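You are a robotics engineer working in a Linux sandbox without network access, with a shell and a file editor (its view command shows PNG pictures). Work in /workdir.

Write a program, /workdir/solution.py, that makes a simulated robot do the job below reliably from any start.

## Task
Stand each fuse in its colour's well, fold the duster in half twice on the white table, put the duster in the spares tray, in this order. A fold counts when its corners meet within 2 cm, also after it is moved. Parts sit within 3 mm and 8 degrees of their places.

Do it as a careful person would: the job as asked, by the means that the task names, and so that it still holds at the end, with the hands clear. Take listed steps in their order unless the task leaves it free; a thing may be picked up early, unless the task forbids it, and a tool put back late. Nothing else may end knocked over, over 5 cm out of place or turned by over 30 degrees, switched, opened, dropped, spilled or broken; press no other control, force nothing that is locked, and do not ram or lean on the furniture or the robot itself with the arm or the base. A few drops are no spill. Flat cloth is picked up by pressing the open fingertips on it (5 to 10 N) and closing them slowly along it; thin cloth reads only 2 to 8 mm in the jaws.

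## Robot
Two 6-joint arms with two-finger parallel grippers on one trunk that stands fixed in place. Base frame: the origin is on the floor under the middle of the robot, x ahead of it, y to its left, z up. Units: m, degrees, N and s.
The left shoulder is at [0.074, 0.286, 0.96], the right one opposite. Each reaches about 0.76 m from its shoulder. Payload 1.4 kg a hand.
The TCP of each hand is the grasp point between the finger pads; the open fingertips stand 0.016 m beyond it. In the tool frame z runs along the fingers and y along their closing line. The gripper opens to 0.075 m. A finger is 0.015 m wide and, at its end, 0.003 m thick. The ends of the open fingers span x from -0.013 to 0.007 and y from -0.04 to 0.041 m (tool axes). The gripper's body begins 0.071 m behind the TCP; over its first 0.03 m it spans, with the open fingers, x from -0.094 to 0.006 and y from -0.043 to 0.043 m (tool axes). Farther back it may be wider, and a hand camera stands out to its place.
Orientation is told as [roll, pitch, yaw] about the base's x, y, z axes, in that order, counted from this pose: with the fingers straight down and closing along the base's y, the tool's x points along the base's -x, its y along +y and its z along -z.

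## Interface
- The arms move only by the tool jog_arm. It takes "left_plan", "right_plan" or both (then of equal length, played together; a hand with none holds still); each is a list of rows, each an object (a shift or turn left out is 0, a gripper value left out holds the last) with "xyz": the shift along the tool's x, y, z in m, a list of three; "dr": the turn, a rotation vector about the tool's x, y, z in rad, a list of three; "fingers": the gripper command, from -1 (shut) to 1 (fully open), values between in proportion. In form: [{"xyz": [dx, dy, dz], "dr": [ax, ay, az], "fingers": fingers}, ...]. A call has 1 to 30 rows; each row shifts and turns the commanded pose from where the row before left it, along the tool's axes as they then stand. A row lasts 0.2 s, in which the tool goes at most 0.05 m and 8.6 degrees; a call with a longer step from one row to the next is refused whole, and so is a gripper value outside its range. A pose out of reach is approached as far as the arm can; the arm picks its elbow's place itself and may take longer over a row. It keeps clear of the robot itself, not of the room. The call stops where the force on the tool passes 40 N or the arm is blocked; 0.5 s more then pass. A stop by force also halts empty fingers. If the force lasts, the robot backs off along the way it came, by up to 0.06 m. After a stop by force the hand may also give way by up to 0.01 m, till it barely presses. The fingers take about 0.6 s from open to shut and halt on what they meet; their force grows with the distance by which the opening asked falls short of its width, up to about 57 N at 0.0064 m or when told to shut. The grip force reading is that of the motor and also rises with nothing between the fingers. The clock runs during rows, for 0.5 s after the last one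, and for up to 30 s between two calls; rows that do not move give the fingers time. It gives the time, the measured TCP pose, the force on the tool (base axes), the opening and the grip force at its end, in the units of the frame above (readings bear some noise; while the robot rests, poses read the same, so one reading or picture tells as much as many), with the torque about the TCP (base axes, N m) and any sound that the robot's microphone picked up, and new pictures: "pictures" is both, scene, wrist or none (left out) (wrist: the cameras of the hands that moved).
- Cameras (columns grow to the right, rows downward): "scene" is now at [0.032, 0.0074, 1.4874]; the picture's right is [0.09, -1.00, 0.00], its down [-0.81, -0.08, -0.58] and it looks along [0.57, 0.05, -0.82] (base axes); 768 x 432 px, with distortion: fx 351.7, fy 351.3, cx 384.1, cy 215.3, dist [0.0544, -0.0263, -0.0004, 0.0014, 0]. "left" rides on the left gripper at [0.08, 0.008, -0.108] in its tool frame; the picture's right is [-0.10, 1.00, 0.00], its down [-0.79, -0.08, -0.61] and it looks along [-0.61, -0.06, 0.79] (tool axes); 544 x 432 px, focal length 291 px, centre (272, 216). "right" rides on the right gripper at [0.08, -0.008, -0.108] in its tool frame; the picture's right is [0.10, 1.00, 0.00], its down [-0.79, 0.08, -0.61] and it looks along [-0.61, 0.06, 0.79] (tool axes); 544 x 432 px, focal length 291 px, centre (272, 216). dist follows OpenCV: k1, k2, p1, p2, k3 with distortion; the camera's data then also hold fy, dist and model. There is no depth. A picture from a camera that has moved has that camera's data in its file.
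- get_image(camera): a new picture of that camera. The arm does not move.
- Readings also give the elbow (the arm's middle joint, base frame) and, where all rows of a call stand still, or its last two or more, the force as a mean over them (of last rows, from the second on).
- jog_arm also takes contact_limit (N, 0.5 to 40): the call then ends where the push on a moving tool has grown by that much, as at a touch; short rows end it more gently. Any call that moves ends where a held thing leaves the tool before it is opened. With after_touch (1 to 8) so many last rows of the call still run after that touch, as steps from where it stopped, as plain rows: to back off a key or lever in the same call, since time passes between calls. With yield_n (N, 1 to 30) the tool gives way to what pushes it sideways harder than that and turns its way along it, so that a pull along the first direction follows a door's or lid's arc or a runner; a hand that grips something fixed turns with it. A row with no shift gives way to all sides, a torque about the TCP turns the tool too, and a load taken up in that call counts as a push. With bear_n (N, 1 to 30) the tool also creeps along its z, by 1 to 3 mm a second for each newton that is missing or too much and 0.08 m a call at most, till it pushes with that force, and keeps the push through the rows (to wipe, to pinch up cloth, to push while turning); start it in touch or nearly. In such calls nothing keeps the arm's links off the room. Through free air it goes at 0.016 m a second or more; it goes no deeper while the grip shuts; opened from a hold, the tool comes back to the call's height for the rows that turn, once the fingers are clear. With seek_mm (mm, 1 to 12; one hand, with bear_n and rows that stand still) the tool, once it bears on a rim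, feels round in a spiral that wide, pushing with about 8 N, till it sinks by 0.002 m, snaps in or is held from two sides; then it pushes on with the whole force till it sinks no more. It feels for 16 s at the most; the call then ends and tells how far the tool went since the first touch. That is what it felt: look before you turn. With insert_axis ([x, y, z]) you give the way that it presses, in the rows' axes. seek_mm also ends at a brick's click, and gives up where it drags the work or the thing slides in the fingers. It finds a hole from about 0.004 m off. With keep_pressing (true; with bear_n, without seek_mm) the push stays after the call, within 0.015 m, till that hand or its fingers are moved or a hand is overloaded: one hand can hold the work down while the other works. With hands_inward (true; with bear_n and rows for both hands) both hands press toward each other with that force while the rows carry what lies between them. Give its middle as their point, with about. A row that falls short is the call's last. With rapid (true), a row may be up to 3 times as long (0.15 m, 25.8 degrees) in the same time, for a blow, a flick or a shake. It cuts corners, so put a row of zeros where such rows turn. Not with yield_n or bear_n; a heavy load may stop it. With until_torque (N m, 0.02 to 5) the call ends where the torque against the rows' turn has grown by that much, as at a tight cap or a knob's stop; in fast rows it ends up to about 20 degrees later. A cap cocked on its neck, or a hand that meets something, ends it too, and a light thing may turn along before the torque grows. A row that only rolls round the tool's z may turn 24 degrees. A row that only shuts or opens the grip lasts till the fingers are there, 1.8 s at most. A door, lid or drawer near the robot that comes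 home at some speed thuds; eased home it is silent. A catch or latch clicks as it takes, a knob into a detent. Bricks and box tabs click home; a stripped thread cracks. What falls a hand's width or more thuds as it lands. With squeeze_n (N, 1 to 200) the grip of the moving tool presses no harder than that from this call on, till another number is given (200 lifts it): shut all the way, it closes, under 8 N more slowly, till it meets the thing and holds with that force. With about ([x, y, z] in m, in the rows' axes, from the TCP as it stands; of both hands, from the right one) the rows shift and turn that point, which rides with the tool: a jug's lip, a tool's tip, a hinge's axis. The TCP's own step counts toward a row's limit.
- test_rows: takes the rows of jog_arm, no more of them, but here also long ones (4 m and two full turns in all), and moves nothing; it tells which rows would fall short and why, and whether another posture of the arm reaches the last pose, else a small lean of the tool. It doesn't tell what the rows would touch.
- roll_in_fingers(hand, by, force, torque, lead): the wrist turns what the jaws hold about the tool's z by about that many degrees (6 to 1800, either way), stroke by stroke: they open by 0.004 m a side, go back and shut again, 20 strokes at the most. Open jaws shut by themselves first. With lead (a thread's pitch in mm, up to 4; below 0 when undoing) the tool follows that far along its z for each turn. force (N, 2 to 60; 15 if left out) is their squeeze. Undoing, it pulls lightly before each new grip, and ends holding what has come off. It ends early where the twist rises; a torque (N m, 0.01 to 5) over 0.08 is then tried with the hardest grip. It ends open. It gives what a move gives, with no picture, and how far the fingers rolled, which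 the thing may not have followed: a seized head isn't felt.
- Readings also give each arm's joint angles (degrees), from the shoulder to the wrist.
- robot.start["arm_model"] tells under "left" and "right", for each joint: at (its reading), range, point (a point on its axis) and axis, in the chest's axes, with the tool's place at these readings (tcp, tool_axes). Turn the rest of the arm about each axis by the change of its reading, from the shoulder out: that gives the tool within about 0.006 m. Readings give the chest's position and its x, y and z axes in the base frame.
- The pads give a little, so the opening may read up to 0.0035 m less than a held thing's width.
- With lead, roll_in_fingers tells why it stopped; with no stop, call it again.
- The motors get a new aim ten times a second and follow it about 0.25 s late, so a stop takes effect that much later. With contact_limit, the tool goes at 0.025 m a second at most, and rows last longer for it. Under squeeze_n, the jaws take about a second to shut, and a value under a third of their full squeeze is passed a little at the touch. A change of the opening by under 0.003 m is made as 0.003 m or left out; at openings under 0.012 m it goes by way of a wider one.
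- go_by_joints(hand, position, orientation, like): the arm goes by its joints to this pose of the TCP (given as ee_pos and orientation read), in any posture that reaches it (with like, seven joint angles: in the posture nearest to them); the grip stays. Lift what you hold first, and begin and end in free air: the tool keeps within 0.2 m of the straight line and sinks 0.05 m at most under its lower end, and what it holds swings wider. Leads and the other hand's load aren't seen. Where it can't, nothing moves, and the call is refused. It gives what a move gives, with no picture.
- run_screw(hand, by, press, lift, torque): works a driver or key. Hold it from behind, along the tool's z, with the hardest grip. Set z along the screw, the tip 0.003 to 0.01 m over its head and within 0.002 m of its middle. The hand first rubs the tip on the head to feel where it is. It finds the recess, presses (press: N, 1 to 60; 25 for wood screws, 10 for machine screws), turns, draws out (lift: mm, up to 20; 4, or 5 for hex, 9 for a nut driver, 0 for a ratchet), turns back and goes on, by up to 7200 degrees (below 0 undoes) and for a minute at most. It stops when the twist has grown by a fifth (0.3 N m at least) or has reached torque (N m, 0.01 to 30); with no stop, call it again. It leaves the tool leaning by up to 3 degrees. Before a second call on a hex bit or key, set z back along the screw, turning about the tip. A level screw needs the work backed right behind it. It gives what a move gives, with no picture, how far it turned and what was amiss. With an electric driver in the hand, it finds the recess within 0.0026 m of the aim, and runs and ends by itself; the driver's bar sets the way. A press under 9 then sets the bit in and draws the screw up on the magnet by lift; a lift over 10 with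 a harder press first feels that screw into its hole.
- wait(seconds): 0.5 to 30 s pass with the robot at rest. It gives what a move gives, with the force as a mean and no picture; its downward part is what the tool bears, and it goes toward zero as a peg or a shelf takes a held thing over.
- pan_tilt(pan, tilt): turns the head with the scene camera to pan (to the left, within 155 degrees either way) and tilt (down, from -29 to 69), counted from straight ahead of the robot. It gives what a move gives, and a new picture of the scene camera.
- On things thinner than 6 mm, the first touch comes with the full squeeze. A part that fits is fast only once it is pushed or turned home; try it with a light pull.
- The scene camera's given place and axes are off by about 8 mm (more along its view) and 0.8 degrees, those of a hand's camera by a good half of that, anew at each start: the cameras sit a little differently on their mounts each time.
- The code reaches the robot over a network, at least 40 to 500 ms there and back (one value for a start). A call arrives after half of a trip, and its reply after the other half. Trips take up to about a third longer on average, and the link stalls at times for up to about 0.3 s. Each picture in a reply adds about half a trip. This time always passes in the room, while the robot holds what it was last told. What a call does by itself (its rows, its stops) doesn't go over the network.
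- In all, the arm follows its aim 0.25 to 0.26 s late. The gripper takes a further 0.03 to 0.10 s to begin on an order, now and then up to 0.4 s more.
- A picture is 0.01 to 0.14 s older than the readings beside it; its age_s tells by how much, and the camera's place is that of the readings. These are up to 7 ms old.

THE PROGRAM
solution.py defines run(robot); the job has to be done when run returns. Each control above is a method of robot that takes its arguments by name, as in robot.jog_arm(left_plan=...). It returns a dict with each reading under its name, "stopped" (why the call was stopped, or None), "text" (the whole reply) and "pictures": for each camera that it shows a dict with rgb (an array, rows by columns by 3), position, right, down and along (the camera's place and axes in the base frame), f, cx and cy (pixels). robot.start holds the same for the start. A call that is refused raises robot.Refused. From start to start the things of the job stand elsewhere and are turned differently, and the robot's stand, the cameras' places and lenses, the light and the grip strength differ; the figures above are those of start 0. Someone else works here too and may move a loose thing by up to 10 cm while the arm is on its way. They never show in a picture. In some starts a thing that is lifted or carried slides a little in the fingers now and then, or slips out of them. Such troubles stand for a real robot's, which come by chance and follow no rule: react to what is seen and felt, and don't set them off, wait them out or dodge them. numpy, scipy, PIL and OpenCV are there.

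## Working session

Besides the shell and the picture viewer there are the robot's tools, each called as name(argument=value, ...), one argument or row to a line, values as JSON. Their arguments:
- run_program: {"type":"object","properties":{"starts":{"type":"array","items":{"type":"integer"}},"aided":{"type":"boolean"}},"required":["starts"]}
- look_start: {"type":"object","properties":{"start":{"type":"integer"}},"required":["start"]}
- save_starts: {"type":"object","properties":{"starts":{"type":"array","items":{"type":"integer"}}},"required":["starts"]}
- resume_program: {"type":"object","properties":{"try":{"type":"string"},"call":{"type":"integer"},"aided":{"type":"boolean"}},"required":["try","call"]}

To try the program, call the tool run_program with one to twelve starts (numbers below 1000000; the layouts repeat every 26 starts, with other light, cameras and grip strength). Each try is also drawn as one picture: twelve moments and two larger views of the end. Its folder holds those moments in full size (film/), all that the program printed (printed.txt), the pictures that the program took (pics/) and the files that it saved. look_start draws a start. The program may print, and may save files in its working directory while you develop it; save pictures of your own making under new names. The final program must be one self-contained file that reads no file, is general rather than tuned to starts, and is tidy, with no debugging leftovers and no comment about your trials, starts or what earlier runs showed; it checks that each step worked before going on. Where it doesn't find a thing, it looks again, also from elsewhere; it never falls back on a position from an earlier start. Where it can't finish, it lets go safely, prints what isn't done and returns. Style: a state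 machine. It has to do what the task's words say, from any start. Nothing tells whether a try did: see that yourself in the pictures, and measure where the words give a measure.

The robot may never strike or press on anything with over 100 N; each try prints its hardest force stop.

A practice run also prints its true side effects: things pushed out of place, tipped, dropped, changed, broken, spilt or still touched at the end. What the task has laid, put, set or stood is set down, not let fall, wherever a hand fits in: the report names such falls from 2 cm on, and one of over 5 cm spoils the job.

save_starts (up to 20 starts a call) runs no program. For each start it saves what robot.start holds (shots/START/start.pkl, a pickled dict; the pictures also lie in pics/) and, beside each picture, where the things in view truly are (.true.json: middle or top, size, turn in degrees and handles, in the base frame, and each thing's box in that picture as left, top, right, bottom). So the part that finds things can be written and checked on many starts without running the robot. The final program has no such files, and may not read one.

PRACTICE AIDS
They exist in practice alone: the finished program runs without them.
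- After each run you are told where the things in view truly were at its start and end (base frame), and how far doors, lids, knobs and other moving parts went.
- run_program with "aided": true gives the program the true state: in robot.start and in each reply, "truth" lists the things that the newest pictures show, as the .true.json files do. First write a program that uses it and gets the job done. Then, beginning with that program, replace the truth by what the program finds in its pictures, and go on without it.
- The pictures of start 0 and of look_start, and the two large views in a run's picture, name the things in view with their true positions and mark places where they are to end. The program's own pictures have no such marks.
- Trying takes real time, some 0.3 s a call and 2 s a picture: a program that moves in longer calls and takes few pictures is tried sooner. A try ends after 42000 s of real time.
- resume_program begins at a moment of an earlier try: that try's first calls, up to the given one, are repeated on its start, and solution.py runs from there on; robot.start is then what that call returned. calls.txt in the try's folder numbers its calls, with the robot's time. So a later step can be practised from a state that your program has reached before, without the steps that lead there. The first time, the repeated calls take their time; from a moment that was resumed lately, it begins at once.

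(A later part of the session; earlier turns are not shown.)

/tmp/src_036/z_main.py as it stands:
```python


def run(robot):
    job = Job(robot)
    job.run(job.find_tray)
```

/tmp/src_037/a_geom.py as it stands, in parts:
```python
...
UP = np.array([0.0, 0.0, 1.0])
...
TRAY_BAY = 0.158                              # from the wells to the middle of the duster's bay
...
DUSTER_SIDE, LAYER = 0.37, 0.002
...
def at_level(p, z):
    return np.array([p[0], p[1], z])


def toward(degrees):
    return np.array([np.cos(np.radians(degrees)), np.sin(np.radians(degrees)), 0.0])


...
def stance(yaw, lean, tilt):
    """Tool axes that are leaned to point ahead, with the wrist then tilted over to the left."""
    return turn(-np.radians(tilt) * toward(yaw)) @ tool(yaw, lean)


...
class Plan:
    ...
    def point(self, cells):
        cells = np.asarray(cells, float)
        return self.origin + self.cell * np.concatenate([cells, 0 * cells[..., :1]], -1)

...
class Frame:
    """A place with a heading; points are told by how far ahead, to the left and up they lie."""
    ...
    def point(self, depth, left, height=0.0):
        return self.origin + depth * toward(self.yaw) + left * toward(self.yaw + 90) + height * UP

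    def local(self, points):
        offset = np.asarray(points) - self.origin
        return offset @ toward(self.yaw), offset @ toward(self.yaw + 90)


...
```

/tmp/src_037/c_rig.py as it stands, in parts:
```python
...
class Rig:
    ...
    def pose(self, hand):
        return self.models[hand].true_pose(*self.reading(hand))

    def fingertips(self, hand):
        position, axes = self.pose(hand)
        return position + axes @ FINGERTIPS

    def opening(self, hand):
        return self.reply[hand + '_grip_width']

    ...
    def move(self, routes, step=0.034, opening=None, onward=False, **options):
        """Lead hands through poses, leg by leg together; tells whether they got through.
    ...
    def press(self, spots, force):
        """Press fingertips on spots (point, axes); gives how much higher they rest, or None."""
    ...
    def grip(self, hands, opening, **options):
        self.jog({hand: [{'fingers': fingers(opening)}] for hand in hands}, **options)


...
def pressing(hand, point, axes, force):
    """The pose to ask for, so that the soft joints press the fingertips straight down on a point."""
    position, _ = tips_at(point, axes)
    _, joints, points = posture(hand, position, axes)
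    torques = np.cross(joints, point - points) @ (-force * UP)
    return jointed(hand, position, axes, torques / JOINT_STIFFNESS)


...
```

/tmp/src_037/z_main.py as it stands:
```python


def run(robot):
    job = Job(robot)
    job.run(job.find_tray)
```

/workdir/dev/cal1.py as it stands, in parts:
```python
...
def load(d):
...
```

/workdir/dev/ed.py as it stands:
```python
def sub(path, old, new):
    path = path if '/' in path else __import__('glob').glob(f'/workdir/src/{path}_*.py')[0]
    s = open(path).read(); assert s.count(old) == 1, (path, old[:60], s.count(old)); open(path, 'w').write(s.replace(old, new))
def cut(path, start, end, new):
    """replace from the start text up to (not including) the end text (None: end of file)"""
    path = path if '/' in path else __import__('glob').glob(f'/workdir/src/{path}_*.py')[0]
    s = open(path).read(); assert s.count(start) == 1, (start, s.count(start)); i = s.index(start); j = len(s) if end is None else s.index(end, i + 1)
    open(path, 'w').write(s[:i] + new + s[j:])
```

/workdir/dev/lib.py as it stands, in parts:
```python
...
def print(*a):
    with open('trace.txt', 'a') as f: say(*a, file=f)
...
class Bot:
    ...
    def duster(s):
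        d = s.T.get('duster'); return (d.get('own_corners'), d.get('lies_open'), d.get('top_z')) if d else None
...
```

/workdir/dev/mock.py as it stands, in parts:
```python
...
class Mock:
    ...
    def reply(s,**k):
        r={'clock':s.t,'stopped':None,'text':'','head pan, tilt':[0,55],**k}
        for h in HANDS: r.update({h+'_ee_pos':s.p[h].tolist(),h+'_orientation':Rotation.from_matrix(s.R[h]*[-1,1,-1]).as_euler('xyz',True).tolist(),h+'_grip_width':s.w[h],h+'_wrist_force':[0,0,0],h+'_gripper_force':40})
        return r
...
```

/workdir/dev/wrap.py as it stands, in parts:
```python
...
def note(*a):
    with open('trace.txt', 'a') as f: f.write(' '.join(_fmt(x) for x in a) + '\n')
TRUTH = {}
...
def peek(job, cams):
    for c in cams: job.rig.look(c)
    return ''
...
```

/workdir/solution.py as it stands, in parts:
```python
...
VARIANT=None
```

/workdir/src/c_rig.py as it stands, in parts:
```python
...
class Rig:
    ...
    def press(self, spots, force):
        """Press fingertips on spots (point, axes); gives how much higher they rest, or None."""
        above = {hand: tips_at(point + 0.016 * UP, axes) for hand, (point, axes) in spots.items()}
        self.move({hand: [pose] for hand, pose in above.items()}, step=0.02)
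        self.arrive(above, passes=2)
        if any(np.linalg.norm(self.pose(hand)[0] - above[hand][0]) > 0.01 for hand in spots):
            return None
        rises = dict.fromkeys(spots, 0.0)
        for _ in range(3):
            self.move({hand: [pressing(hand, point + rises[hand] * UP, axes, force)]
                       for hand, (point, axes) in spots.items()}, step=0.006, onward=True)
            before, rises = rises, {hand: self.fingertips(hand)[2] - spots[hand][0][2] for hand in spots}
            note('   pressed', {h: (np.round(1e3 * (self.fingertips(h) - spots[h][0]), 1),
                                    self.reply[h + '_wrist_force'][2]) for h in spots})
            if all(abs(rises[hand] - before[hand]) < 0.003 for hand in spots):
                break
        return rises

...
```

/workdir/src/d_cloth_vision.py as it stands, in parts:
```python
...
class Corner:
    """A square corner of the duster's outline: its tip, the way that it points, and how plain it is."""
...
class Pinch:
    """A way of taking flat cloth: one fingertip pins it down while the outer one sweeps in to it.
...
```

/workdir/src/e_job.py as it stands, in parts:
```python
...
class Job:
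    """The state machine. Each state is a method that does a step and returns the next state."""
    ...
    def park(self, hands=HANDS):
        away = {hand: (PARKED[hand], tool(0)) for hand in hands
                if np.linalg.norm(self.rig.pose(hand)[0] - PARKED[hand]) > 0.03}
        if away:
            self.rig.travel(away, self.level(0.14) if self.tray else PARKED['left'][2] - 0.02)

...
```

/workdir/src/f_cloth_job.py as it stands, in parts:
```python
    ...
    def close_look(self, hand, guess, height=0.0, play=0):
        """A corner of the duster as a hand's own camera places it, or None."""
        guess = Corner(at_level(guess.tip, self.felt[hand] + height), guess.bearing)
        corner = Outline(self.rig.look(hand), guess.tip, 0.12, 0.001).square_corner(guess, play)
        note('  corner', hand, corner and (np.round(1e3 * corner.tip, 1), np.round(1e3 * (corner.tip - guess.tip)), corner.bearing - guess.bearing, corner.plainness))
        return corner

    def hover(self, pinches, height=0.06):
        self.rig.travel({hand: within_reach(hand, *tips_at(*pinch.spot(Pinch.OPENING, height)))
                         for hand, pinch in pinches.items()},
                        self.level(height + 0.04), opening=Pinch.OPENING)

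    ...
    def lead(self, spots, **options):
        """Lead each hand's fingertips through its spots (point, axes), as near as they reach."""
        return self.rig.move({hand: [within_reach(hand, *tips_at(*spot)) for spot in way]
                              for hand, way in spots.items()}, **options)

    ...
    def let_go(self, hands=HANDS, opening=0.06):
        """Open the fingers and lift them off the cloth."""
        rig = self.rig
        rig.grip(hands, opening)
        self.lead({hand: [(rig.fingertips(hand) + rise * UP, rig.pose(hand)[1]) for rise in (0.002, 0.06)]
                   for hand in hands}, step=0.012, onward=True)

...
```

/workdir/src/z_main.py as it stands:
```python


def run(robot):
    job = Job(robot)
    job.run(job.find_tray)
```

```bash
cd /workdir && ls shots/0/pics; python -c "
import json
d=json.load(open('shots/0/pics/000_scene.true.json'))
d=d if isinstance(d,list) else d.get('things',d)
for t in d: 
    s=json.dumps(t)
    if 'fuse' not in s[:40]: print(s[:1200])
"; cat runs/037_start71/printed.txt | head; cat runs/037_start71/trace.txt | tail -60 | cut -c1-220
```

```text
000_left.json
000_left.png
000_left.true.json
000_right.json
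000_right.png
000_right.true.json
000_scene.json
000_scene.png
000_scene.true.json
{"name": "duster", "centre": [0.502, 0.25, 0.762], "corners": [[0.597, 0.379, 0.741], [0.393, 0.283, 0.741], [0.493, 0.147, 0.741], [0.61, 0.165, 0.756]], "top_z": 0.818, "own_corners": [[0.434, 0.33, 0.741], [0.428, 0.2, 0.768], [0.493, 0.147, 0.741], [0.597, 0.379, 0.741]], "lies_open": 0.29, "box": [271, 207, 357, 265]}
{"name": "white table", "top": [0.581, 0.05, 0.74], "size": [1.06, 0.59], "yaw": -77.0}
{"name": "spares tray", "top": [0.642, -0.243, 0.744], "size": [0.246, 0.248], "yaw": -77.0}
The job is done.
  #152 pic right
TRUTH [[260 268 3] [288 212 50] [301 223 39] [261 263 1]] top 50 | 0-3 [0 5 2] 1-2 [-15 -9 11] 2-3 [32 -46 38] spread 78
   aimed {left: [435.6 268.2 762.6], right: [312.4 222.1 770.9]} 
TRUTH [[261 268 2] [264 270 4] [271 263 7] [261 263 1]] top 27 | 0-3 [1 5 1] 1-2 [-6 8 -3] 2-3 [10 -2 6] spread 12
TRUTH [[261 268 2] [264 270 4] [271 263 7] [261 263 1]] top 18 | 0-3 [1 5 1] 1-2 [-6 8 -3] 2-3 [10 -2 6] spread 12
  #155 pic left
TRUTH [[261 268 2] [264 270 4] [271 263 7] [261 263 1]] top 18 | 0-3 [1 5 1] 1-2 [-6 8 -3] 2-3 [10 -2 6] spread 12
  #156 pic right
TRUTH [[261 268 2] [264 270 4] [271 263 7] [261 263 1]] top 18 | 0-3 [1 5 1] 1-2 [-6 8 -3] 2-3 [10 -2 6] spread 12
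   released 
#156 t=305 survey_duster
TRUTH [[261 268 2] [264 270 4] [271 263 7] [261 263 1]] top 18 | 0-3 [1 5 1] 1-2 [-6 8 -3] 2-3 [10 -2 6] spread 12
TRUTH [[261 268 2] [264 270 4] [271 263 7] [261 263 1]] top 18 | 0-3 [1 5 1] 1-2 [-6 8 -3] 2-3 [10 -2 6] spread 12
  #159 pic scene
TRUTH [[261 268 2] [264 270 4] [271 263 7] [261 263 1]] top 18 | 0-3 [1 5 1] 1-2 [-6 8 -3] 2-3 [10 -2 6] spread 12
survey [0.3219 0.0919 0.7359] 12.09 size 0.1998 0.1923 1.005
#159 t=315 pinch_square
TRUTH [[261 268 2] [264 270 4] [271 263 7] [261 263 1]] top 18 | 0-3 [1 5 1] 1-2 [-6 8 -3] 2-3 [10 -2 6] spread 12
  #161 pic right
TRUTH [[261 268 2] [264 270 4] [271 263 7] [261 263 1]] top 18 | 0-3 [1 5 1] 1-2 [-6 8 -3] 2-3 [10 -2 6] spread 12
  corner right ([312 86.5 741], [-10 -5 0])
TRUTH [[261 268 2] [264 270 4] [271 263 7] [261 263 1]] top 18 | 0-3 [1 5 1] 1-2 [-6 8 -3] 2-3 [10 -2 6] spread 12
TRUTH [[261 268 2] [264 270 4] [271 263 7] [261 263 1]] top 18 | 0-3 [1 5 1] 1-2 [-6 8 -3] 2-3 [10 -2 6] spread 12
TRUTH [[261 268 2] [264 270 4] [271 263 7] [261 263 1]] top 18 | 0-3 [1 5 1] 1-2 [-6 8 -3] 2-3 [10 -2 6] spread 12
   arrive {right: [1.395 -1.2121 -5.9742]} ([0.1 0.1 0.1])
TRUTH [[261 268 2] [264 270 4] [271 263 7] [261 263 1]] top 18 | 0-3 [1 5 1] 1-2 [-6 8 -3] 2-3 [10 -2 6] spread 12
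   arrive {right: [-0.9288 -1.4389 -6.7749]} ([-0.1 -0.2 0.2])
TRUTH [[261 268 2] [264 270 4] [271 263 7] [261 263 1]] top 18 | 0-3 [1 5 1] 1-2 [-6 8 -3] 2-3 [10 -2 6] spread 12
   pressed {right: ([-3.1 -5.5 -3.2], 9.4)}
TRUTH [[261 268 2] [264 270 4] [271 263 7] [261 263 1]] top 18 | 0-3 [1 5 1] 1-2 [-6 8 -3] 2-3 [10 -2 6] spread 12
   pressed {right: ([-3 -5.5 -3.4], 12.3)}
TRUTH [[251 257 2] [255 260 4] [252 226 4] [252 252 1]] top 31 | 0-3 [0 5 1] 1-2 [9 33 0] 2-3 [-5 -26 3] spread 34
   closed {right: (1.9, 10, [9 -16 -4])}
#168 t=336 stow
TRUTH [[386 -31 3] [389 -27 4] [403 -78 1] [389 -35 1]] top 83 | 0-3 [-2 4 2] 1-2 [-5 53 3] 2-3 [6 -45 0] spread 53
TRUTH [[422 -93 3] [425 -89 4] [436 -145 1] [425 -97 1]] top 106 | 0-3 [-2 4 2] 1-2 [-1 57 3] 2-3 [2 -49 0] spread 57
  #171 pic right
TRUTH [[422 -93 3] [425 -89 4] [436 -145 1] [425 -97 1]] top 105 | 0-3 [-2 4 2] 1-2 [-1 57 3] 2-3 [2 -49 0] spread 57
  #172 pic scene
TRUTH [[422 -93 3] [425 -89 4] [436 -145 1] [425 -97 1]] top 105 | 0-3 [-2 4 2] 1-2 [-1 57 3] 2-3 [2 -49 0] spread 57
   rim 
TRUTH [[447 -220 14] [454 -215 18] [439 -278 5] [449 -222 5]] top 41 | 0-3 [-2 2 9] 1-2 [26 59 13] 2-3 [-20 -53 0] spread 66
TRUTH [[450 -226 7] [456 -221 7] [438 -286 5] [450 -230 5]] top 32 | 0-3 [1 4 2] 1-2 [29 61 2] 2-3 [-22 -53 0] spread 67
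   arrive {right: [-4.5003 3.232 -11.2282]} ([-0.6 -1 0.2])
TRUTH [[450 -233 7] [456 -228 7] [440 -294 5] [451 -237 5]] top 31 | 0-3 [0 4 2] 1-2 [27 62 2] 2-3 [-21 -54 0] spread 68
   arrive {right: [-0.0135 0.745 -5.0332]} ([-0.4 -0.3 0.1])
  #176 pic right
TRUTH [[450 -233 7] [456 -228 7] [440 -294 5] [451 -237 5]] top 31 | 0-3 [0 4 2] 1-2 [27 62 2] 2-3 [-21 -54 0] spread 68
   aimed {right: [590.1 -384.5 759.1]} 
TRUTH [[450 -233 7] [456 -228 7] [441 -294 5] [451 -237 5]] top 28 | 0-3 [0 4 2] 1-2 [26 62 2] 2-3 [-20 -54 0] spread 68
TRUTH [[450 -233 7] [456 -228 7] [441 -294 5] [451 -237 5]] top 28 | 0-3 [0 4 2] 1-2 [26 62 2] 2-3 [-20 -54 0] spread 68
  #179 pic right
TRUTH [[450 -233 7] [456 -228 7] [441 -294 5] [451 -237 5]] top 28 | 0-3 [0 4 2] 1-2 [26 62 2] 2-3 [-20 -54 0] spread 68
   released 
#179 t=359 survey_duster
TRUTH [[450 -233 7] [456 -228 7] [441 -294 5] [451 -237 5]] top 28 | 0-3 [0 4 2] 1-2 [26 62 2] 2-3 [-20 -54 0] spread 68
  #181 pic scene
TRUTH [[450 -233 7] [456 -228 7] [441 -294 5] [451 -237 5]] top 28 | 0-3 [0 4 2] 1-2 [26 62 2] 2-3 [-20 -54 0] spread 68
survey [0.5164 -0.4395 0.7359] 14.72 size 0.2011 0.2065 0.9642
#181 t=363 finish
```

```bash
cd /workdir && cp -r src /tmp/src_038 && cat > dev/w2.py <<'EOF'
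def P(key, default):
    d = dict(kv.split(':') for kv in (VARIANT or '').split(',') if kv)
    return type(default)(d.get(key, default))
def mark(job, label, cams=()):
    peek(job, cams)
    c = np.array(TRUTH['duster']['own_corners']); b = job.tray.yaw; M = np.array([toward(b), toward(b + 90), UP])
    note('MARK', label, *[np.round(1e3 * M @ (c[i] - c[3])).astype(int) for i in range(3)], 'z3', round(1e3 * (c[3, 2] - .74)), 'top', round(1e3 * (TRUTH['duster']['top_z'] - .74)), 'jaw', round(1e3 * job.rig.opening('right'), 1))
def pinch_square(self):
    rig = self.rig
    self.hover({'right': Pinch('right', self.duster.point(0.02, 0.02), self.duster.yaw, 0)})
    corner = self.close_look('right', Corner(self.duster.origin, self.duster.yaw - 135), 2 * LAYER, 18) or Corner(self.duster.origin, self.duster.yaw - 135)
    square = self.square = Frame(at_level(corner.tip, self.felt['right']), corner.bearing + 135)
    mark(self, 'before')
    return self.take
def take(self):
    rig, square, kind = self.rig, self.square, P('k', 'f')
    Pinch.OPENING, Pinch.FORCE = P('o', 0.052), P('F', 7.0)
    pinch = Pinch('right', square.point(P('x', 0.092), P('d', 0.046)), square.yaw + P('yaw', 0.0), -1 if kind == 'f' else 0, 4)
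    pinch.layers = P('L', 2.0)
    self.pinches = {'right': pinch}
    self.hover(self.pinches, 0.03)
    rises = rig.press({'right': pinch.spot(Pinch.OPENING)}, Pinch.FORCE)
    pinch.pin = pinch.pin + rises['right'] * UP
    note('torque', rig.reply['right_ft_torque'])
    mark(self, 'pressed', ['right'])
    widths = np.linspace(Pinch.OPENING, 0.015, 9)[1:]
    for part in (widths[:3], widths[3:6], [*widths[6:], 0]):
        rig.move({'right': [pressing('right', *pinch.spot(max(w, .008)), Pinch.FORCE) for w in part]}, opening=part, onward=True)
        note('   tips', np.round(1e3 * (rig.fingertips('right') - pinch.spot(rig.opening('right'))[0])), rig.reply['right_wrist_force'], rig.reply['right_ft_torque'])
        if part[-1] == 0: rig.grip(['right'], 0)
        mark(self, 'closing', ['right'])
    return self.stow
def stow(self):
    tray, pinch, rig = self.tray, self.pinches['right'], self.rig
    depth, first = tray.local(pinch.pin)
    end = -0.095 + P('d', 0.046) + P('e', -0.006); Z = P('z', 0.06); tilt = P('t', -40.0)
    way = [(at_level(tray.point(np.interp(left, (end, first), (TRAY_BAY, depth)), left), self.felt['right'] + height),
            stance(np.interp(left, (end, first), (tray.yaw + P('yaw', 0.0), pinch.yaw)), pinch.lean, tilt))
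           for left, height in ((first - 0.005, 0.03), (0.17 + end + .055, Z), (0.1, Z), (end + .055, P('z2', 0.042)), (end + .005, 0.038), (end, P('z3', 0.034)))]
    self.lead({'right': way[:2]}, step=0.01, onward=True); mark(self, 'lifted', ['right', 'scene'])
    self.lead({'right': way[2:3]}, step=0.01, onward=True); mark(self, 'rim', ['right'])
    self.lead({'right': way[3:4]}, step=0.01); mark(self, 'rim2', ['right', 'scene'])
    self.lead({'right': way[4:]}, step=0.01); mark(self, 'landed', ['right'])
    if P('rev', 0):
        spot = at_level(way[-1][0], self.felt['right'] + 0.012), stance(tray.yaw + P('yaw', 0.0), pinch.lean, 0)
        rig.move({'right': [pressing('right', *spot, P('rev', 0))]}, step=0.008)
        rig.move({'right': [pressing('right', *spot, P('rev', 0))] * 6}, opening=np.linspace(.025, .075, 6), onward=True); mark(self, 'spread', ['right'])
    self.let_go(['right'], P('ro', 0.06)); mark(self, 'released', ['right'])
    self.park(); mark(self, 'end', ['scene'])
Job.pinch_square, Job.take, Job.stow = pinch_square, take, stow
EOF
cat > dev/mk.sh <<'EOF'
#!/bin/bash
# mk.sh RUN... : marks of resumed runs
for r in "$@"; do for d in /workdir/runs/$(printf %03d $r)_*; do echo "== $d"; grep -E "^MARK|Error|Traceback| ! |tips|pressed \{" $d/trace.txt | grep -v "held thing" | sed 's/^MARK //' | cut -c1-130; done; done
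EOF
chmod +x dev/mk.sh; python dev/build.py extra=w2 resume=037_start71:pinch_square start=place_square v=k:p,o:0.075,d:0.05,F:8,t:0,e:0.02,z:0.07,rev:3,ro:0.075
```

```text
resume runs/037_start71 call 158 pinch_square
1739 lines
```

resume_program(
  try="runs/037_start71",
  call=159,
  aided=true,
)

```text
start 71: the program ran to its end; ended at 396 s after 44 calls; force stops 0; side effects: none; picture: runs/039_start71/film.png
truly, at the start (base frame, m): green spare fuse middle [0.291, -0.306, 0.769], turned -87.0 degrees; red spare fuse middle [0.353, -0.138, 0.769], turned -96.0 degrees; blue spare fuse middle [0.422, -0.507, 0.769], turned -84.0 degrees; yellow spare fuse middle [0.283, -0.181, 0.769], turned -100.0 degrees; white spare fuse middle [0.318, -0.396, 0.769], turned -75.0 degrees; duster middle [0.466, 0.178, 0.762], its own corners [[0.407, 0.265, 0.741], [0.388, 0.136, 0.768], [0.448, 0.077, 0.741], [0.573, 0.297, 0.741]], 29% lying open; white table top [0.525, -0.028, 0.74], turned -83.0 degrees; spares tray top [0.558, -0.326, 0.744], turned -83.0 degrees; spares tray middle [0.527, -0.33, 0.755], turned -83.0 degrees
truly, at the end (base frame, m): green spare fuse middle [0.291, -0.306, 0.769], turned -87.0 degrees; red spare fuse middle [0.353, -0.138, 0.769], turned -96.0 degrees; blue spare fuse middle [0.422, -0.507, 0.769], turned -84.0 degrees; yellow spare fuse middle [0.283, -0.181, 0.769], turned -100.0 degrees; white spare fuse middle [0.318, -0.396, 0.769], turned -75.0 degrees; duster middle [0.565, -0.3, 0.75], its own corners [[0.465, -0.234, 0.746], [0.472, -0.221, 0.745], [0.468, -0.237, 0.75], [0.469, -0.231, 0.745]], 23% lying open; white table top [0.525, -0.028, 0.74], turned -83.0 degrees; spares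 tray top [0.558, -0.326, 0.744], turned -83.0 degrees; spares tray middle [0.527, -0.33, 0.755], turned -83.0 degrees
Not done: stand the fuses in their wells; fold the duster twice; put the duster in the tray
```

```bash
cd /workdir && dev/mk.sh 39 && python dev/at.py 39 'MARK before' 1,2,3,4,5,7,8,10,11,12 5 0.55 60,60,484,432 71
```

```text
== /workdir/runs/039_start71
   pressed {right: ([-3.1 -2.5 -4.7], 4.8)}
   pressed {right: ([-2.9 -1.7 -5], 7.1)}
before [0 5 1] [4 7 3] [9 -2 6] z3 1 top 18 jaw 51.7
   pressed {right: ([-6.4 -3 -4.6], 13.5)}
   pressed {right: ([-6.4 -2.9 -4.8], 14.7)}
pressed [0 5 1] [4 7 3] [9 -2 6] z3 1 top 17 jaw 74.5
   tips [-5 -2 0] (-1.3, -1.5, 13.1) (0.07, 0.03, -0.03)
closing [0 5 1] [4 7 3] [9 -1 6] z3 1 top 24 jaw 52.1
   tips [-4 -2 3] (2.5, 1, 3) (0.03, 0.03, 0.02)
closing [0 5 1] [4 7 3] [5 -14 9] z3 1 top 30 jaw 31.2
   tips [-3 -3 1] (-1.7, -1.1, 12) (-0.05, 0.04, -0.01)
closing [0 5 1] [4 7 3] [4 -16 7] z3 1 top 52 jaw 8.4
lifted [0 5 2] [5 6 3] [3 -17 6] z3 1 top 95 jaw 8.4
rim [0 5 2] [5 6 3] [2 -19 6] z3 1 top 98 jaw 8
rim2 [-3 1 8] [2 3 10] [-3 -23 27] z3 13 top 83 jaw 8
landed [-4 -6 1] [4 -3 2] [-4 -34 5] z3 5 top 69 jaw 8
spread [-4 -3 1] [4 10 0] [-2 -6 5] z3 5 top 32 jaw 74.9
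released [-4 -3 1] [4 10 0] [-2 -6 5] z3 5 top 34 jaw 74.9
end [-4 -3 1] [4 10 0] [-2 -6 5] z3 5 top 34 jaw 74.9
(410, 1165, 3)
```

View /tmp/a.png

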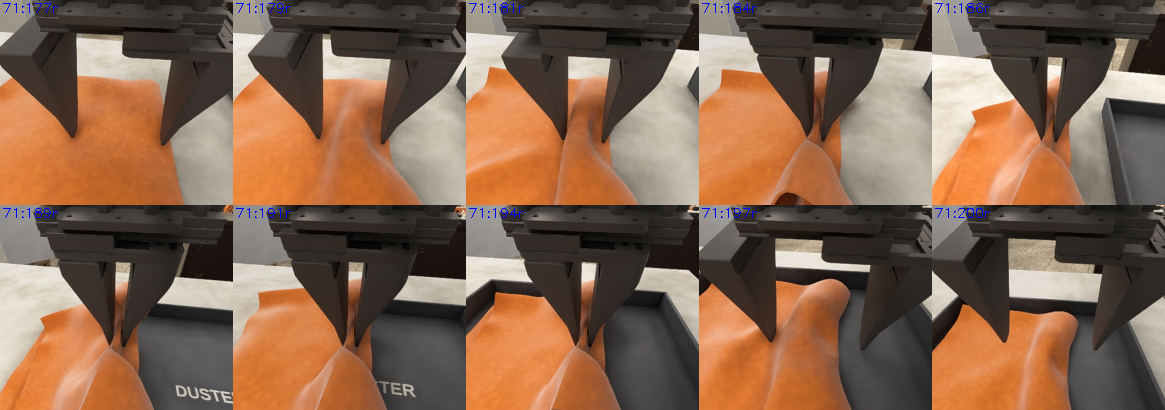

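```bash
cd /workdir && grep -E " (take|stow) " runs/039_start71/states.txt | cut -c1-20; grep -n "" runs/039_start71/calls.txt | sed -n '1,3p;10,16p' | cut -c1-120; python dev/build.py extra=w2 resume=037_start71:pinch_square start=place_square v=k:p,o:0.075,d:0.095,F:8,t:0,e:0.0,z:0.085,z2:0.07,z3:0.03,rev:3,ro:0.075
```

```text
170 take eJyFV3dcFGc
184 stow eJyFV3d8FNc
1:1 3.9 s jog_arm
2:2 4.9 s jog_arm
3:3 5.2 s get_image
10:10 15.6 s get_image
11:11 22.1 s jog_arm
12:12 22.4 s get_image
13:13 25.8 s jog_arm
14:14 26.1 s get_image
15:15 28.4 s jog_arm
16:16 28.7 s get_image
resume runs/037_start71 call 158 pinch_square
1739 lines
```

resume_program(
  try="runs/037_start71",
  call=159,
  aided=true,
)

```text
start 71: the program ran to its end; ended at 389 s after 43 calls; force stops 0; side effects: none; picture: runs/040_start71/film.png
truly, at the start (base frame, m): green spare fuse middle [0.291, -0.306, 0.769], turned -87.0 degrees; red spare fuse middle [0.353, -0.138, 0.769], turned -96.0 degrees; blue spare fuse middle [0.422, -0.507, 0.769], turned -84.0 degrees; yellow spare fuse middle [0.283, -0.181, 0.769], turned -100.0 degrees; white spare fuse middle [0.318, -0.396, 0.769], turned -75.0 degrees; duster middle [0.466, 0.178, 0.762], its own corners [[0.407, 0.265, 0.741], [0.388, 0.136, 0.768], [0.448, 0.077, 0.741], [0.573, 0.297, 0.741]], 29% lying open; white table top [0.525, -0.028, 0.74], turned -83.0 degrees; spares tray top [0.558, -0.326, 0.744], turned -83.0 degrees; spares tray middle [0.527, -0.33, 0.755], turned -83.0 degrees
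truly, at the end (base frame, m): green spare fuse middle [0.291, -0.306, 0.769], turned -87.0 degrees; red spare fuse middle [0.353, -0.138, 0.769], turned -96.0 degrees; blue spare fuse middle [0.422, -0.507, 0.769], turned -84.0 degrees; yellow spare fuse middle [0.283, -0.181, 0.769], turned -100.0 degrees; white spare fuse middle [0.318, -0.396, 0.769], turned -75.0 degrees; duster middle [0.553, -0.212, 0.756], its own corners [[0.462, -0.11, 0.746], [0.481, -0.11, 0.751], [0.483, -0.243, 0.761], [0.461, -0.112, 0.741]], 31% lying open; white table top [0.525, -0.028, 0.74], turned -83.0 degrees; spares tray top [0.558, -0.326, 0.744], turned -83.0 degrees; spares tray middle [0.527, -0.33, 0.755], turned -83.0 degrees
Not done: stand the fuses in their wells; fold the duster twice; put the duster in the tray
```

```bash
cd /workdir; python dev/build.py extra=w2 resume=037_start71:pinch_square start=place_square v=k:p,o:0.075,d:0.07,x:0.06,F:8,t:0,e:0.01,z:0.08,z2:0.06,z3:0.03,rev:3,ro:0.075
```

```text
resume runs/037_start71 call 158 pinch_square
1739 lines
```

resume_program(
  try="runs/037_start71",
  call=159,
  aided=true,
)

```text
start 71: the program ran to its end; ended at 352 s after 16 calls; force stops 0; side effects: none; picture: runs/041_start71/film.png
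truly, at the start (base frame, m): green spare fuse middle [0.291, -0.306, 0.769], turned -87.0 degrees; red spare fuse middle [0.353, -0.138, 0.769], turned -96.0 degrees; blue spare fuse middle [0.422, -0.507, 0.769], turned -84.0 degrees; yellow spare fuse middle [0.283, -0.181, 0.769], turned -100.0 degrees; white spare fuse middle [0.318, -0.396, 0.769], turned -75.0 degrees; duster middle [0.466, 0.178, 0.762], its own corners [[0.407, 0.265, 0.741], [0.388, 0.136, 0.768], [0.448, 0.077, 0.741], [0.573, 0.297, 0.741]], 29% lying open; white table top [0.525, -0.028, 0.74], turned -83.0 degrees; spares tray top [0.558, -0.326, 0.744], turned -83.0 degrees; spares tray middle [0.527, -0.33, 0.755], turned -83.0 degrees
truly, at the end (base frame, m): green spare fuse middle [0.291, -0.306, 0.769], turned -87.0 degrees; red spare fuse middle [0.353, -0.138, 0.769], turned -96.0 degrees; blue spare fuse middle [0.422, -0.507, 0.769], turned -84.0 degrees; yellow spare fuse middle [0.283, -0.181, 0.769], turned -100.0 degrees; white spare fuse middle [0.318, -0.396, 0.769], turned -75.0 degrees; duster middle [0.516, -0.021, 0.744], its own corners [[0.413, 0.05, 0.742], [0.417, 0.052, 0.744], [0.423, 0.044, 0.747], [0.414, 0.045, 0.741]], 27% lying open; white table top [0.525, -0.028, 0.74], turned -83.0 degrees; spares tray middle [0.527, -0.33, 0.755], turned -83.0 degrees
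CRASH TypeError("'NoneType' object is not subscriptable")
```

```bash
cd /workdir && dev/mk.sh 40 41 | grep -v -E "tips|pressed \{" && python dev/at.py 40 'MARK before' 4,5,8,10,12 5 0.55 60,60,484,432 71 && cp /tmp/a.png /tmp/a1.png && python dev/at.py 41 'MARK before' 4,5,8,10,12 5 0.55 60,60,484,432 71 && python -c "
import cv2,numpy as np
cv2.imwrite('/tmp/a.png',np.vstack([cv2.imread('/tmp/a1.png'),cv2.imread('/tmp/a.png')]))"
```

```text
== /workdir/runs/040_start71
before [0 5 1] [4 7 3] [10 -1 6] z3 1 top 18 jaw 51.7
pressed [0 5 1] [4 7 3] [10 -1 6] z3 1 top 18 jaw 74.5
closing [0 5 1] [4 7 3] [10 -1 6] z3 1 top 21 jaw 52.4
closing [1 2 1] [7 3 3] [14 -5 6] z3 1 top 29 jaw 38.4
closing [1 2 1] [8 3 3] [15 -7 7] z3 1 top 35 jaw 11
lifted [1 2 1] [10 2 3] [44 -95 11] z3 1 top 93 jaw 10.6
rim [1 2 3] [15 2 4] [22 -140 11] z3 1 top 96 jaw 10.6
rim2 [1 2 6] [18 -1 16] [22 -140 37] z3 1 top 91 jaw 10.6
landed [1 2 4] [18 -1 12] [20 -138 20] z3 1 top 59 jaw 10.6
spread [1 2 5] [20 0 10] [6 -131 19] z3 1 top 57 jaw 74.5
released [1 2 5] [20 0 10] [7 -133 20] z3 1 top 56 jaw 74.9
end [1 2 5] [20 0 10] [7 -133 20] z3 1 top 56 jaw 74.9
== /workdir/runs/041_start71
before [0 5 1] [4 7 3] [9 -2 6] z3 1 top 18 jaw 51.7
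Traceback (most recent call last):
TypeError: 'NoneType' object is not subscriptable
(205, 1165, 3)Traceback (most recent call last):
  File "/workdir/dev/at.py", line 19, in <module>
    h,w=max(i.shape[0] for i in ims),max(i.shape[1] for i in ims); out=np.zeros((h*-(-len(ims)//cols),w*cols,3),np.uint8)
        ~~~^^^^^^^^^^^^^^^^^^^^^^^^^
ValueError: max() iterable argument is empty
```

View /tmp/a.png

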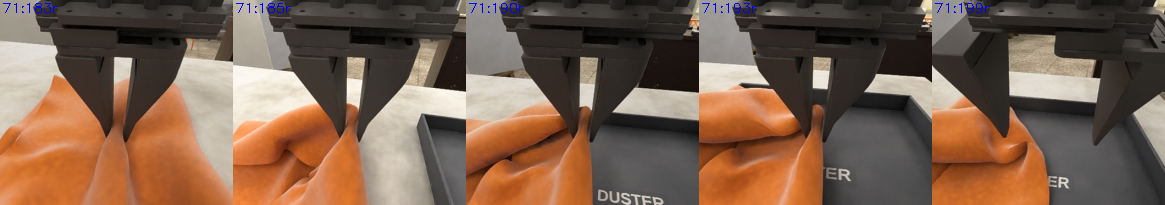

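```bash
cd /workdir && for r in 39 40; do grep -B2 "^MARK" runs/0${r}_start71/trace.txt | grep -E "TRUTH|MARK" | cut -c1-78 | paste - - | cut -c1-95 | head -7; grep -E "tips|pressed \{" runs/0${r}_start71/trace.txt | tail -4; done; tail -12 runs/041_start71/trace.txt | grep -v TRUTH | cut -c1-200; grep -E "arrive| ! " runs/041_start71/trace.txt | tail -4 | cut -c1-250; python dev/at.py 40 'MARK before' 1,2,3,4 4 1 130,120,420,400 71
```

```text
TRUTH [[412 52 2] [416 54 4] [422 46 7] [413 47 1]] top 18 | 0-3 [0 5 1] 1-2 [	MARK before [0 5
TRUTH [[412 52 2] [416 54 4] [422 46 7] [413 47 1]] top 17 | 0-3 [0 5 1] 1-2 [	MARK pressed [0 
TRUTH [[416 43 2] [420 45 4] [426 38 7] [417 38 1]] top 24 | 0-3 [0 5 1] 1-2 [	MARK closing [0 
TRUTH [[416 42 2] [420 44 4] [424 24 10] [417 37 1]] top 30 | 0-3 [0 5 1] 1-2 	MARK closing [0 
TRUTH [[416 42 2] [420 44 4] [423 22 8] [417 37 1]] top 52 | 0-3 [0 5 1] 1-2 [	MARK closing [0 
TRUTH [[424 -41 3] [429 -39 4] [430 -63 7] [425 -46 1]] top 95 | 0-3 [0 5 2] 1	MARK lifted [0 5
TRUTH [[442 -133 3] [447 -131 4] [447 -157 7] [443 -138 1]] top 98 | 0-3 [0 5 	MARK rim [0 5 2]
   pressed {right: ([-6.4 -2.9 -4.8], 14.7)}
   tips [-5 -2 0] (-1.3, -1.5, 13.1) (0.07, 0.03, -0.03)
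   tips [-4 -2 3] (2.5, 1, 3) (0.03, 0.03, 0.02)
   tips [-3 -3 1] (-1.7, -1.1, 12) (-0.05, 0.04, -0.01)
TRUTH [[406 48 2] [410 50 4] [417 43 7] [407 43 1]] top 18 | 0-3 [0 5 1] 1-2 [	MARK before [0 5
TRUTH [[406 48 2] [410 50 4] [417 43 7] [407 43 1]] top 18 | 0-3 [0 5 1] 1-2 [	MARK pressed [0 
TRUTH [[410 47 2] [414 49 4] [421 42 7] [411 42 1]] top 21 | 0-3 [0 5 1] 1-2 [	MARK closing [0 
TRUTH [[408 47 2] [414 49 4] [421 42 7] [407 45 1]] top 29 | 0-3 [1 2 1] 1-2 [	MARK closing [1 
TRUTH [[408 48 2] [415 50 4] [423 41 8] [407 46 1]] top 35 | 0-3 [1 2 1] 1-2 [	MARK closing [1 
TRUTH [[407 48 2] [416 49 4] [461 -43 12] [406 46 1]] top 93 | 0-3 [1 2 1] 1-2	MARK lifted [1 2
TRUTH [[441 -27 4] [455 -25 5] [478 -165 12] [440 -29 1]] top 96 | 0-3 [1 2 3]	MARK rim [1 2 3]
   pressed {right: ([-5 -3.5 -5.5], 15.6)}
   tips [-5 -0 0] (-2.6, -1.5, 11.2) (0.01, 0.03, 0.02)
   tips [-2 1 3] (2.6, 1.6, 1.3) (-0.06, 0, 0)
   tips [-4 1 0] (-0.7, 0, 11.1) (0.02, -0.02, -0.01)
  File "solution.py", line 1721, in run
    try: job.run(traced(getattr(job, state)))
         ~~~~~~~^^^^^^^^^^^^^^^^^^^^^^^^^^^^^
  File "solution.py", line 989, in run
    state = state()
  File "solution.py", line 1718, in g
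    nxt = f()
  File "solution.py", line 1637, in take
    pinch.pin = pinch.pin + rises['right'] * UP
                            ~~~~~^^^^^^^^^
TypeError: 'NoneType' object is not subscriptable

   arrive {right: [0.2437 -1.148 -7.5555]} ([0.1 -0.1 0.2])
   arrive {right: [-0.2055 -0.1931 -5.2478]} ([0.3 0.2 0.1])
   arrive {right: [-0.9312 -1.3041 -7.2019]} ([0.5 -0.6 0])
   arrive {right: [-3.8712 -1.9459 -9.6413]} ([0.6 -0.9 0.4])
(280, 1160, 3)
```

View /tmp/a.png

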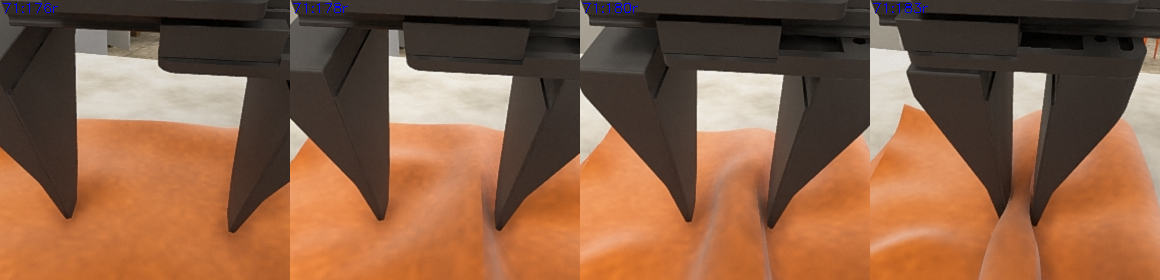

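```bash
cd /workdir && cat > /tmp/q.py <<'EOF'
import pickle,glob,sys,numpy as np
for d in sorted(glob.glob('runs/03[789]_*')+glob.glob('runs/040_*')):
    L=pickle.load(open(d+'/log.pkl','rb')); out=[]
    for n,(name,kw,r) in L.items():
        if name!='jog_arm': continue
        hs=[h for h in('left','right') if h+'_plan' in kw]
        p=kw[hs[0]+'_plan']
        if sum('fingers' in x for x in p)>=3 or (r['stopped'] and 'held' in r['stopped']):
            out.append(f"#{n}{'S' if r['stopped'] else ''}:"+'/'.join(f"{1e3*r[h+'_grip_width']:.0f}({r[h+'_wrist_force'][2]:.0f})" for h in hs))
    print(d[5:],*out)
print(L[179][2]['text'][:300])
EOF
python /tmp/q.py
```

```text
037_start53 #37:2(10)/2(11) #55:2(9)/1(10) #68:2(7)/2(8) #106:2(6) #117:7(9)
037_start55 #38S:32(5)/29(-1) #57:2(11)/2(12) #95:3(5) #104:4(8) #133:11(12)
037_start56 #36S:12(0)/14(2) #55:2(9)/1(10) #93:3(9) #103:3(9)
037_start57 #38:2(12)/5(11) #57:2(12)/2(11) #96:2(9) #107:3(6)
037_start58 #38:3(13)/2(12) #57:2(10)/2(8) #95:2(10) #105:6(9) #136:3(6)
037_start61 #38:2(12)/3(7) #55:2(10)/2(10) #92:2(10) #102:6(8)
037_start63 #94:2(14)/2(9) #112:2(10)/2(10) #152:3(10) #162:5(8) #192:6(12)
037_start64 #38:2(11)/2(8) #56:2(5)/1(11) #96:2(10) #107:4(7) #140:6(5)
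037_start66 #38S:26(0)/26(0) #58:2(9)/2(10) #98:2(11) #109:6(6) #151:11(13)
037_start70 #38:3(12)/2(12) #56:2(8)/1(12) #93:2(7) #103:1(6) #132:2(10) #180:2(9) #210:2(8) #241:2(8)
037_start71 #38S:19(-0)/19(2) #57:2(8)/1(11) #71:2(11)/2(11) #86:2(10)/2(10) #126:2(11) #137:7(9) #168:2(6)
037_start75 #49:2(8)/2(9) #67:0(10)/2(10) #81:0(10)/2(10) #95:0(11)/2(12)
038_start101 #38:2(6)/3(10) #56:2(8)/2(11) #95:2(11) #106:5(8) #147:3(6)
038_start107 #38:3(12)/2(12) #55:2(10)/1(10) #93:1(9) #103:7(7) #142:4(5)
038_start109 #66S:25(-0)/26(1) #86:2(10)/2(11) #125:2(6) #137:3(8) #201:3(3)
038_start115 #37:2(10)/4(8) #56:2(8)/2(10) #95:2(9) #128:2(10) #138:7(7) #199:5(6)
038_start122 #37:3(13)/4(11) #56:2(7)/1(10) #93:1(9) #103:8(8) #144:6(12)
038_start130 #38:2(11)/2(8) #56:2(5)/2(11) #95:2(9) #106:6(8)
038_start134 #49:3(10)/2(13) #66:2(9)/2(10) #104:2(10) #113:11(10) #150:11(10)
038_start136 #66S:36(0)/36(1) #85:2(9)/2(9) #123:2(9) #133:4(6)
038_start144 #37S:30(0)/29(0) #57:2(7)/2(11) #95:2(9) #106:6(8) #146:4(7)
038_start79 #49:2(13)/5(11) #67:2(10)/2(11) #106:2(9) #116:6(7)
038_start87 #49:2(12)/6(8) #67:4(10)/2(11)
038_start90 #48S:41(-0)/42(4) #67:2(10)/1(11) #106:2(9) #115:8(5) #152:5(8)
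039_start71 #178:52(13) #180S:31(3) #182:8(12) #196:75(3)
040_start71 #177:52(11) #179S:38(1) #181:11(11) #195:74(5)
clock: 357.3
left_ee_pos: [0.2577, 0.4493, 0.9605]
left_orientation: [-2.4, 2.7, -0.7]
left_wrist_force: [0.0, -0.7, -0.5]
left_mean force: [0.75, -0.04, -0.13]
left_ft_torque: [0.0, 0.0, -0.01]
left_grip_width: 0.06
left_gripper_force: 0.2
left_joint angles: [-31.9, 6.0, 0.0, 103.2, 74.3, 89.5, -32
```

```bash
cd /workdir/dev && python - <<'EOF'
from ed import *
sub('c', """        if any(np.linalg.norm(self.pose(hand)[0] - above[hand][0]) > 0.01 for hand in spots):
            return None""", """        if any(np.linalg.norm((self.pose(hand)[0] - above[hand][0]) * [1, 1, 0.5]) > 0.01
               for hand in spots):
            return None""")
EOF
cd .. && cat >> dev/w2.py <<'EOF'
def take(self, old=Job.take):
    if P('probe', 0):
        rig = self.rig; rig.grip(['right'], 0)
        for left in (0.035, -0.03, 0.035, -0.03):
            p = Pinch('right', self.square.point(0.092, left), self.square.yaw, 0, 0); p.lean = 20
            self.hover({'right': p}, 0.03); rig.grip(['right'], 0)
            r = rig.press({'right': p.spot(0)}, 2)['right']; out = []
            for F in (2, 5, 9, 14):
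                rig.move({'right': [pressing('right', *p.spot(0, r), F)]}, step=0.006, onward=True)
                out.append((round(1e3 * (rig.fingertips('right')[2] - self.felt['right']), 1), rig.reply['right_wrist_force'][2]))
            note('MARK probe', left, out)
        self.hover({'right': p}, 0.04)
    return old(self)
Job.take = take
EOF
python - <<'EOF'
s=open('/workdir/dev/w2.py').read()
s=s.replace("""        rig.move({'right': [pressing('right', *pinch.spot(max(w, .008)), Pinch.FORCE) for w in part]}, opening=part, onward=True)
""","""        for _ in range(3):
            part = [w for w in part if w < rig.opening('right')] or part[-1:]
            if rig.move({'right': [pressing('right', *pinch.spot(max(w, .008)), Pinch.FORCE) for w in part]}, opening=part, onward=True): break
            rig.move({'right': [pressing('right', *pinch.spot(rig.opening('right')), Pinch.FORCE)]}, step=0.006)
""")
open('/workdir/dev/w2.py','w').write(s)
EOF
python dev/build.py extra=w2 resume=037_start71:pinch_square start=place_square v=k:f,o:0.06,d:0.05,F:8,L:0.5,t:-30,probe:1
```

```text
resume runs/037_start71 call 158 pinch_square
1757 lines
```

resume_program(
  try="runs/037_start71",
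  call=159,
  aided=true,
)

```text
start 71: the program ran to its end; ended at 376 s after 28 calls; force stops 0; side effects: kit cloth is still touched; picture: runs/042_start71/film.png
truly, at the start (base frame, m): green spare fuse middle [0.291, -0.306, 0.769], turned -87.0 degrees; red spare fuse middle [0.353, -0.138, 0.769], turned -96.0 degrees; blue spare fuse middle [0.422, -0.507, 0.769], turned -84.0 degrees; yellow spare fuse middle [0.283, -0.181, 0.769], turned -100.0 degrees; white spare fuse middle [0.318, -0.396, 0.769], turned -75.0 degrees; duster middle [0.466, 0.178, 0.762], its own corners [[0.407, 0.265, 0.741], [0.388, 0.136, 0.768], [0.448, 0.077, 0.741], [0.573, 0.297, 0.741]], 29% lying open; white table top [0.525, -0.028, 0.74], turned -83.0 degrees; spares tray top [0.558, -0.326, 0.744], turned -83.0 degrees; spares tray middle [0.527, -0.33, 0.755], turned -83.0 degrees
truly, at the end (base frame, m): green spare fuse middle [0.291, -0.306, 0.769], turned -87.0 degrees; red spare fuse middle [0.353, -0.138, 0.769], turned -96.0 degrees; blue spare fuse middle [0.422, -0.507, 0.769], turned -84.0 degrees; yellow spare fuse middle [0.283, -0.181, 0.769], turned -100.0 degrees; duster middle [0.533, -0.111, 0.745], its own corners [[0.432, -0.036, 0.743], [0.438, -0.04, 0.744], [0.438, -0.074, 0.752], [0.432, -0.041, 0.741]], 24% lying open; white table top [0.525, -0.028, 0.74], turned -83.0 degrees; spares tray top [0.558, -0.326, 0.744], turned -83.0 degrees; spares tray middle [0.527, -0.33, 0.755], turned -83.0 degrees
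CRASH TypeError("'NoneType' object is not subscriptable")
```

```bash
cd /workdir && dev/mk.sh 42 | grep -v -E "pressed \{" && python dev/at.py 42 'MARK before' 1,2,3,4,5,7,8,10,11,12 5 0.55 60,60,484,432 71
```

```text
== /workdir/runs/042_start71
before [0 5 1] [3 7 3] [9 -1 6] z3 1 top 18 jaw 51.7
probe 0.035 ((2, 4.6), (1.3, 7.7), (0.5, 14), (0.1, 19.9))
Traceback (most recent call last):
TypeError: 'NoneType' object is not subscriptableTraceback (most recent call last):
  File "/workdir/dev/at.py", line 19, in <module>
    h,w=max(i.shape[0] for i in ims),max(i.shape[1] for i in ims); out=np.zeros((h*-(-len(ims)//cols),w*cols,3),np.uint8)
        ~~~^^^^^^^^^^^^^^^^^^^^^^^^^
ValueError: max() iterable argument is empty
```

View /tmp/a.png

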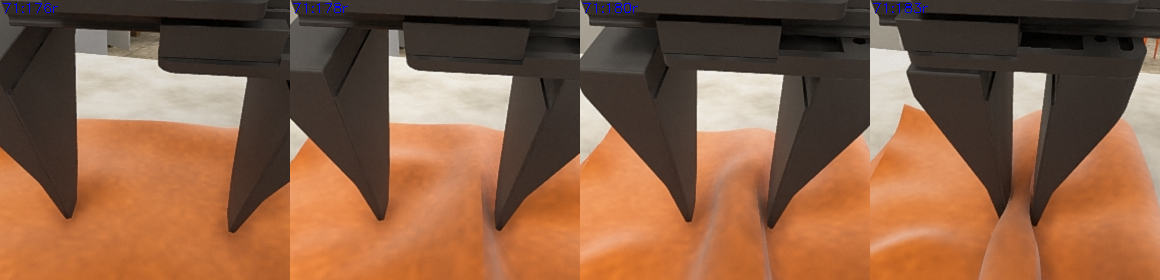

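```bash
cd /workdir && sed -i "s/            note('MARK probe', left, out)/            note('MARK probe', left, out); self.let_go(['right'], 0)/" dev/w2.py && python dev/build.py extra=w2 resume=037_start71:pinch_square start=place_square v=k:f,o:0.06,d:0.05,F:8,L:0.5,t:-30,probe:1
```

```text
resume runs/037_start71 call 158 pinch_square
1757 lines
```

resume_program(
  try="runs/037_start71",
  call=159,
  aided=true,
)

```text
start 71: the program ran to its end; ended at 461 s after 87 calls; force stops 0; side effects: none; picture: runs/043_start71/film.png
truly, at the start (base frame, m): green spare fuse middle [0.291, -0.306, 0.769], turned -87.0 degrees; red spare fuse middle [0.353, -0.138, 0.769], turned -96.0 degrees; blue spare fuse middle [0.422, -0.507, 0.769], turned -84.0 degrees; yellow spare fuse middle [0.283, -0.181, 0.769], turned -100.0 degrees; white spare fuse middle [0.318, -0.396, 0.769], turned -75.0 degrees; duster middle [0.466, 0.178, 0.762], its own corners [[0.407, 0.265, 0.741], [0.388, 0.136, 0.768], [0.448, 0.077, 0.741], [0.573, 0.297, 0.741]], 29% lying open; white table top [0.525, -0.028, 0.74], turned -83.0 degrees; spares tray top [0.558, -0.326, 0.744], turned -83.0 degrees; spares tray middle [0.527, -0.33, 0.755], turned -83.0 degrees
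truly, at the end (base frame, m): green spare fuse middle [0.291, -0.306, 0.769], turned -87.0 degrees; red spare fuse middle [0.353, -0.138, 0.769], turned -96.0 degrees; blue spare fuse middle [0.422, -0.507, 0.769], turned -84.0 degrees; yellow spare fuse middle [0.283, -0.181, 0.769], turned -100.0 degrees; white spare fuse middle [0.318, -0.396, 0.769], turned -75.0 degrees; duster middle [0.577, -0.302, 0.75], its own corners [[0.476, -0.222, 0.751], [0.494, -0.223, 0.752], [0.494, -0.237, 0.751], [0.478, -0.212, 0.75]], 26% lying open; white table top [0.525, -0.028, 0.74], turned -83.0 degrees; spares tray top [0.558, -0.326, 0.744], turned -83.0 degrees; spares tray middle [0.527, -0.33, 0.755], turned -83.0 degrees
Not done: stand the fuses in their wells; fold the duster twice; put the duster in the tray
```

```bash
cd /workdir && dev/mk.sh 43 | grep -v -E "pressed \{" && python dev/at.py 43 'MARK before' 1,2,3,4,5,7,8,10,11,12 5 0.55 60,60,484,432 71
```

```text
== /workdir/runs/043_start71
before [-1 5 1] [2 8 3] [9 1 6] z3 1 top 18 jaw 51.7
probe 0.035 ((2.9, 1.4), (1.4, 7.7), (1.1, 13.2), (0.5, 17))
probe -0.03 ((-1.1, 6), (-1.5, 9.4), (-2.1, 12.9), (-2.5, 18.6))
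probe 0.035 ((2.1, 4.3), (1.2, 10), (0.9, 12.9), (0.2, 18.2))
probe -0.03 ((-1.2, 7.6), (-1.8, 10.5), (-2, 11.2), (-2.4, 18.4))
pressed [-2 4 1] [3 7 3] [10 0 6] z3 1 top 17 jaw 59.7
   tips [-4 -4 -0] (-2.4, -1.5, 10.2) (0.16, 0.11, 0.02)
closing [-1 5 1] [3 8 3] [10 1 6] z3 1 top 17 jaw 42.6
   tips [-2 -6 0] (-1.6, -3.1, 9.9) (0.14, 0.05, 0.06)
closing [-1 5 1] [3 8 3] [9 1 6] z3 1 top 26 jaw 25.5
   tips [1 -10 1] (0.8, -1.5, 13) (-0.01, 0.04, -0.03)
closing [-1 5 1] [3 8 3] [10 -1 7] z3 1 top 42 jaw 5.7
lifted [0 5 2] [13 6 3] [16 -6 7] z3 1 top 75 jaw 2.7
rim [0 4 1] [14 2 3] [17 -10 6] z3 1 top 79 jaw 2.7
rim2 [-2 -10 23] [15 -13 23] [14 -28 21] z3 20 top 69 jaw 2.3
landed [-3 -10 2] [15 -14 2] [13 -27 1] z3 10 top 60 jaw 2.7
released [-3 -10 1] [15 -13 2] [13 -27 1] z3 10 top 34 jaw 60
end [-3 -10 1] [15 -13 2] [13 -27 1] z3 10 top 34 jaw 60
(410, 1165, 3)
```

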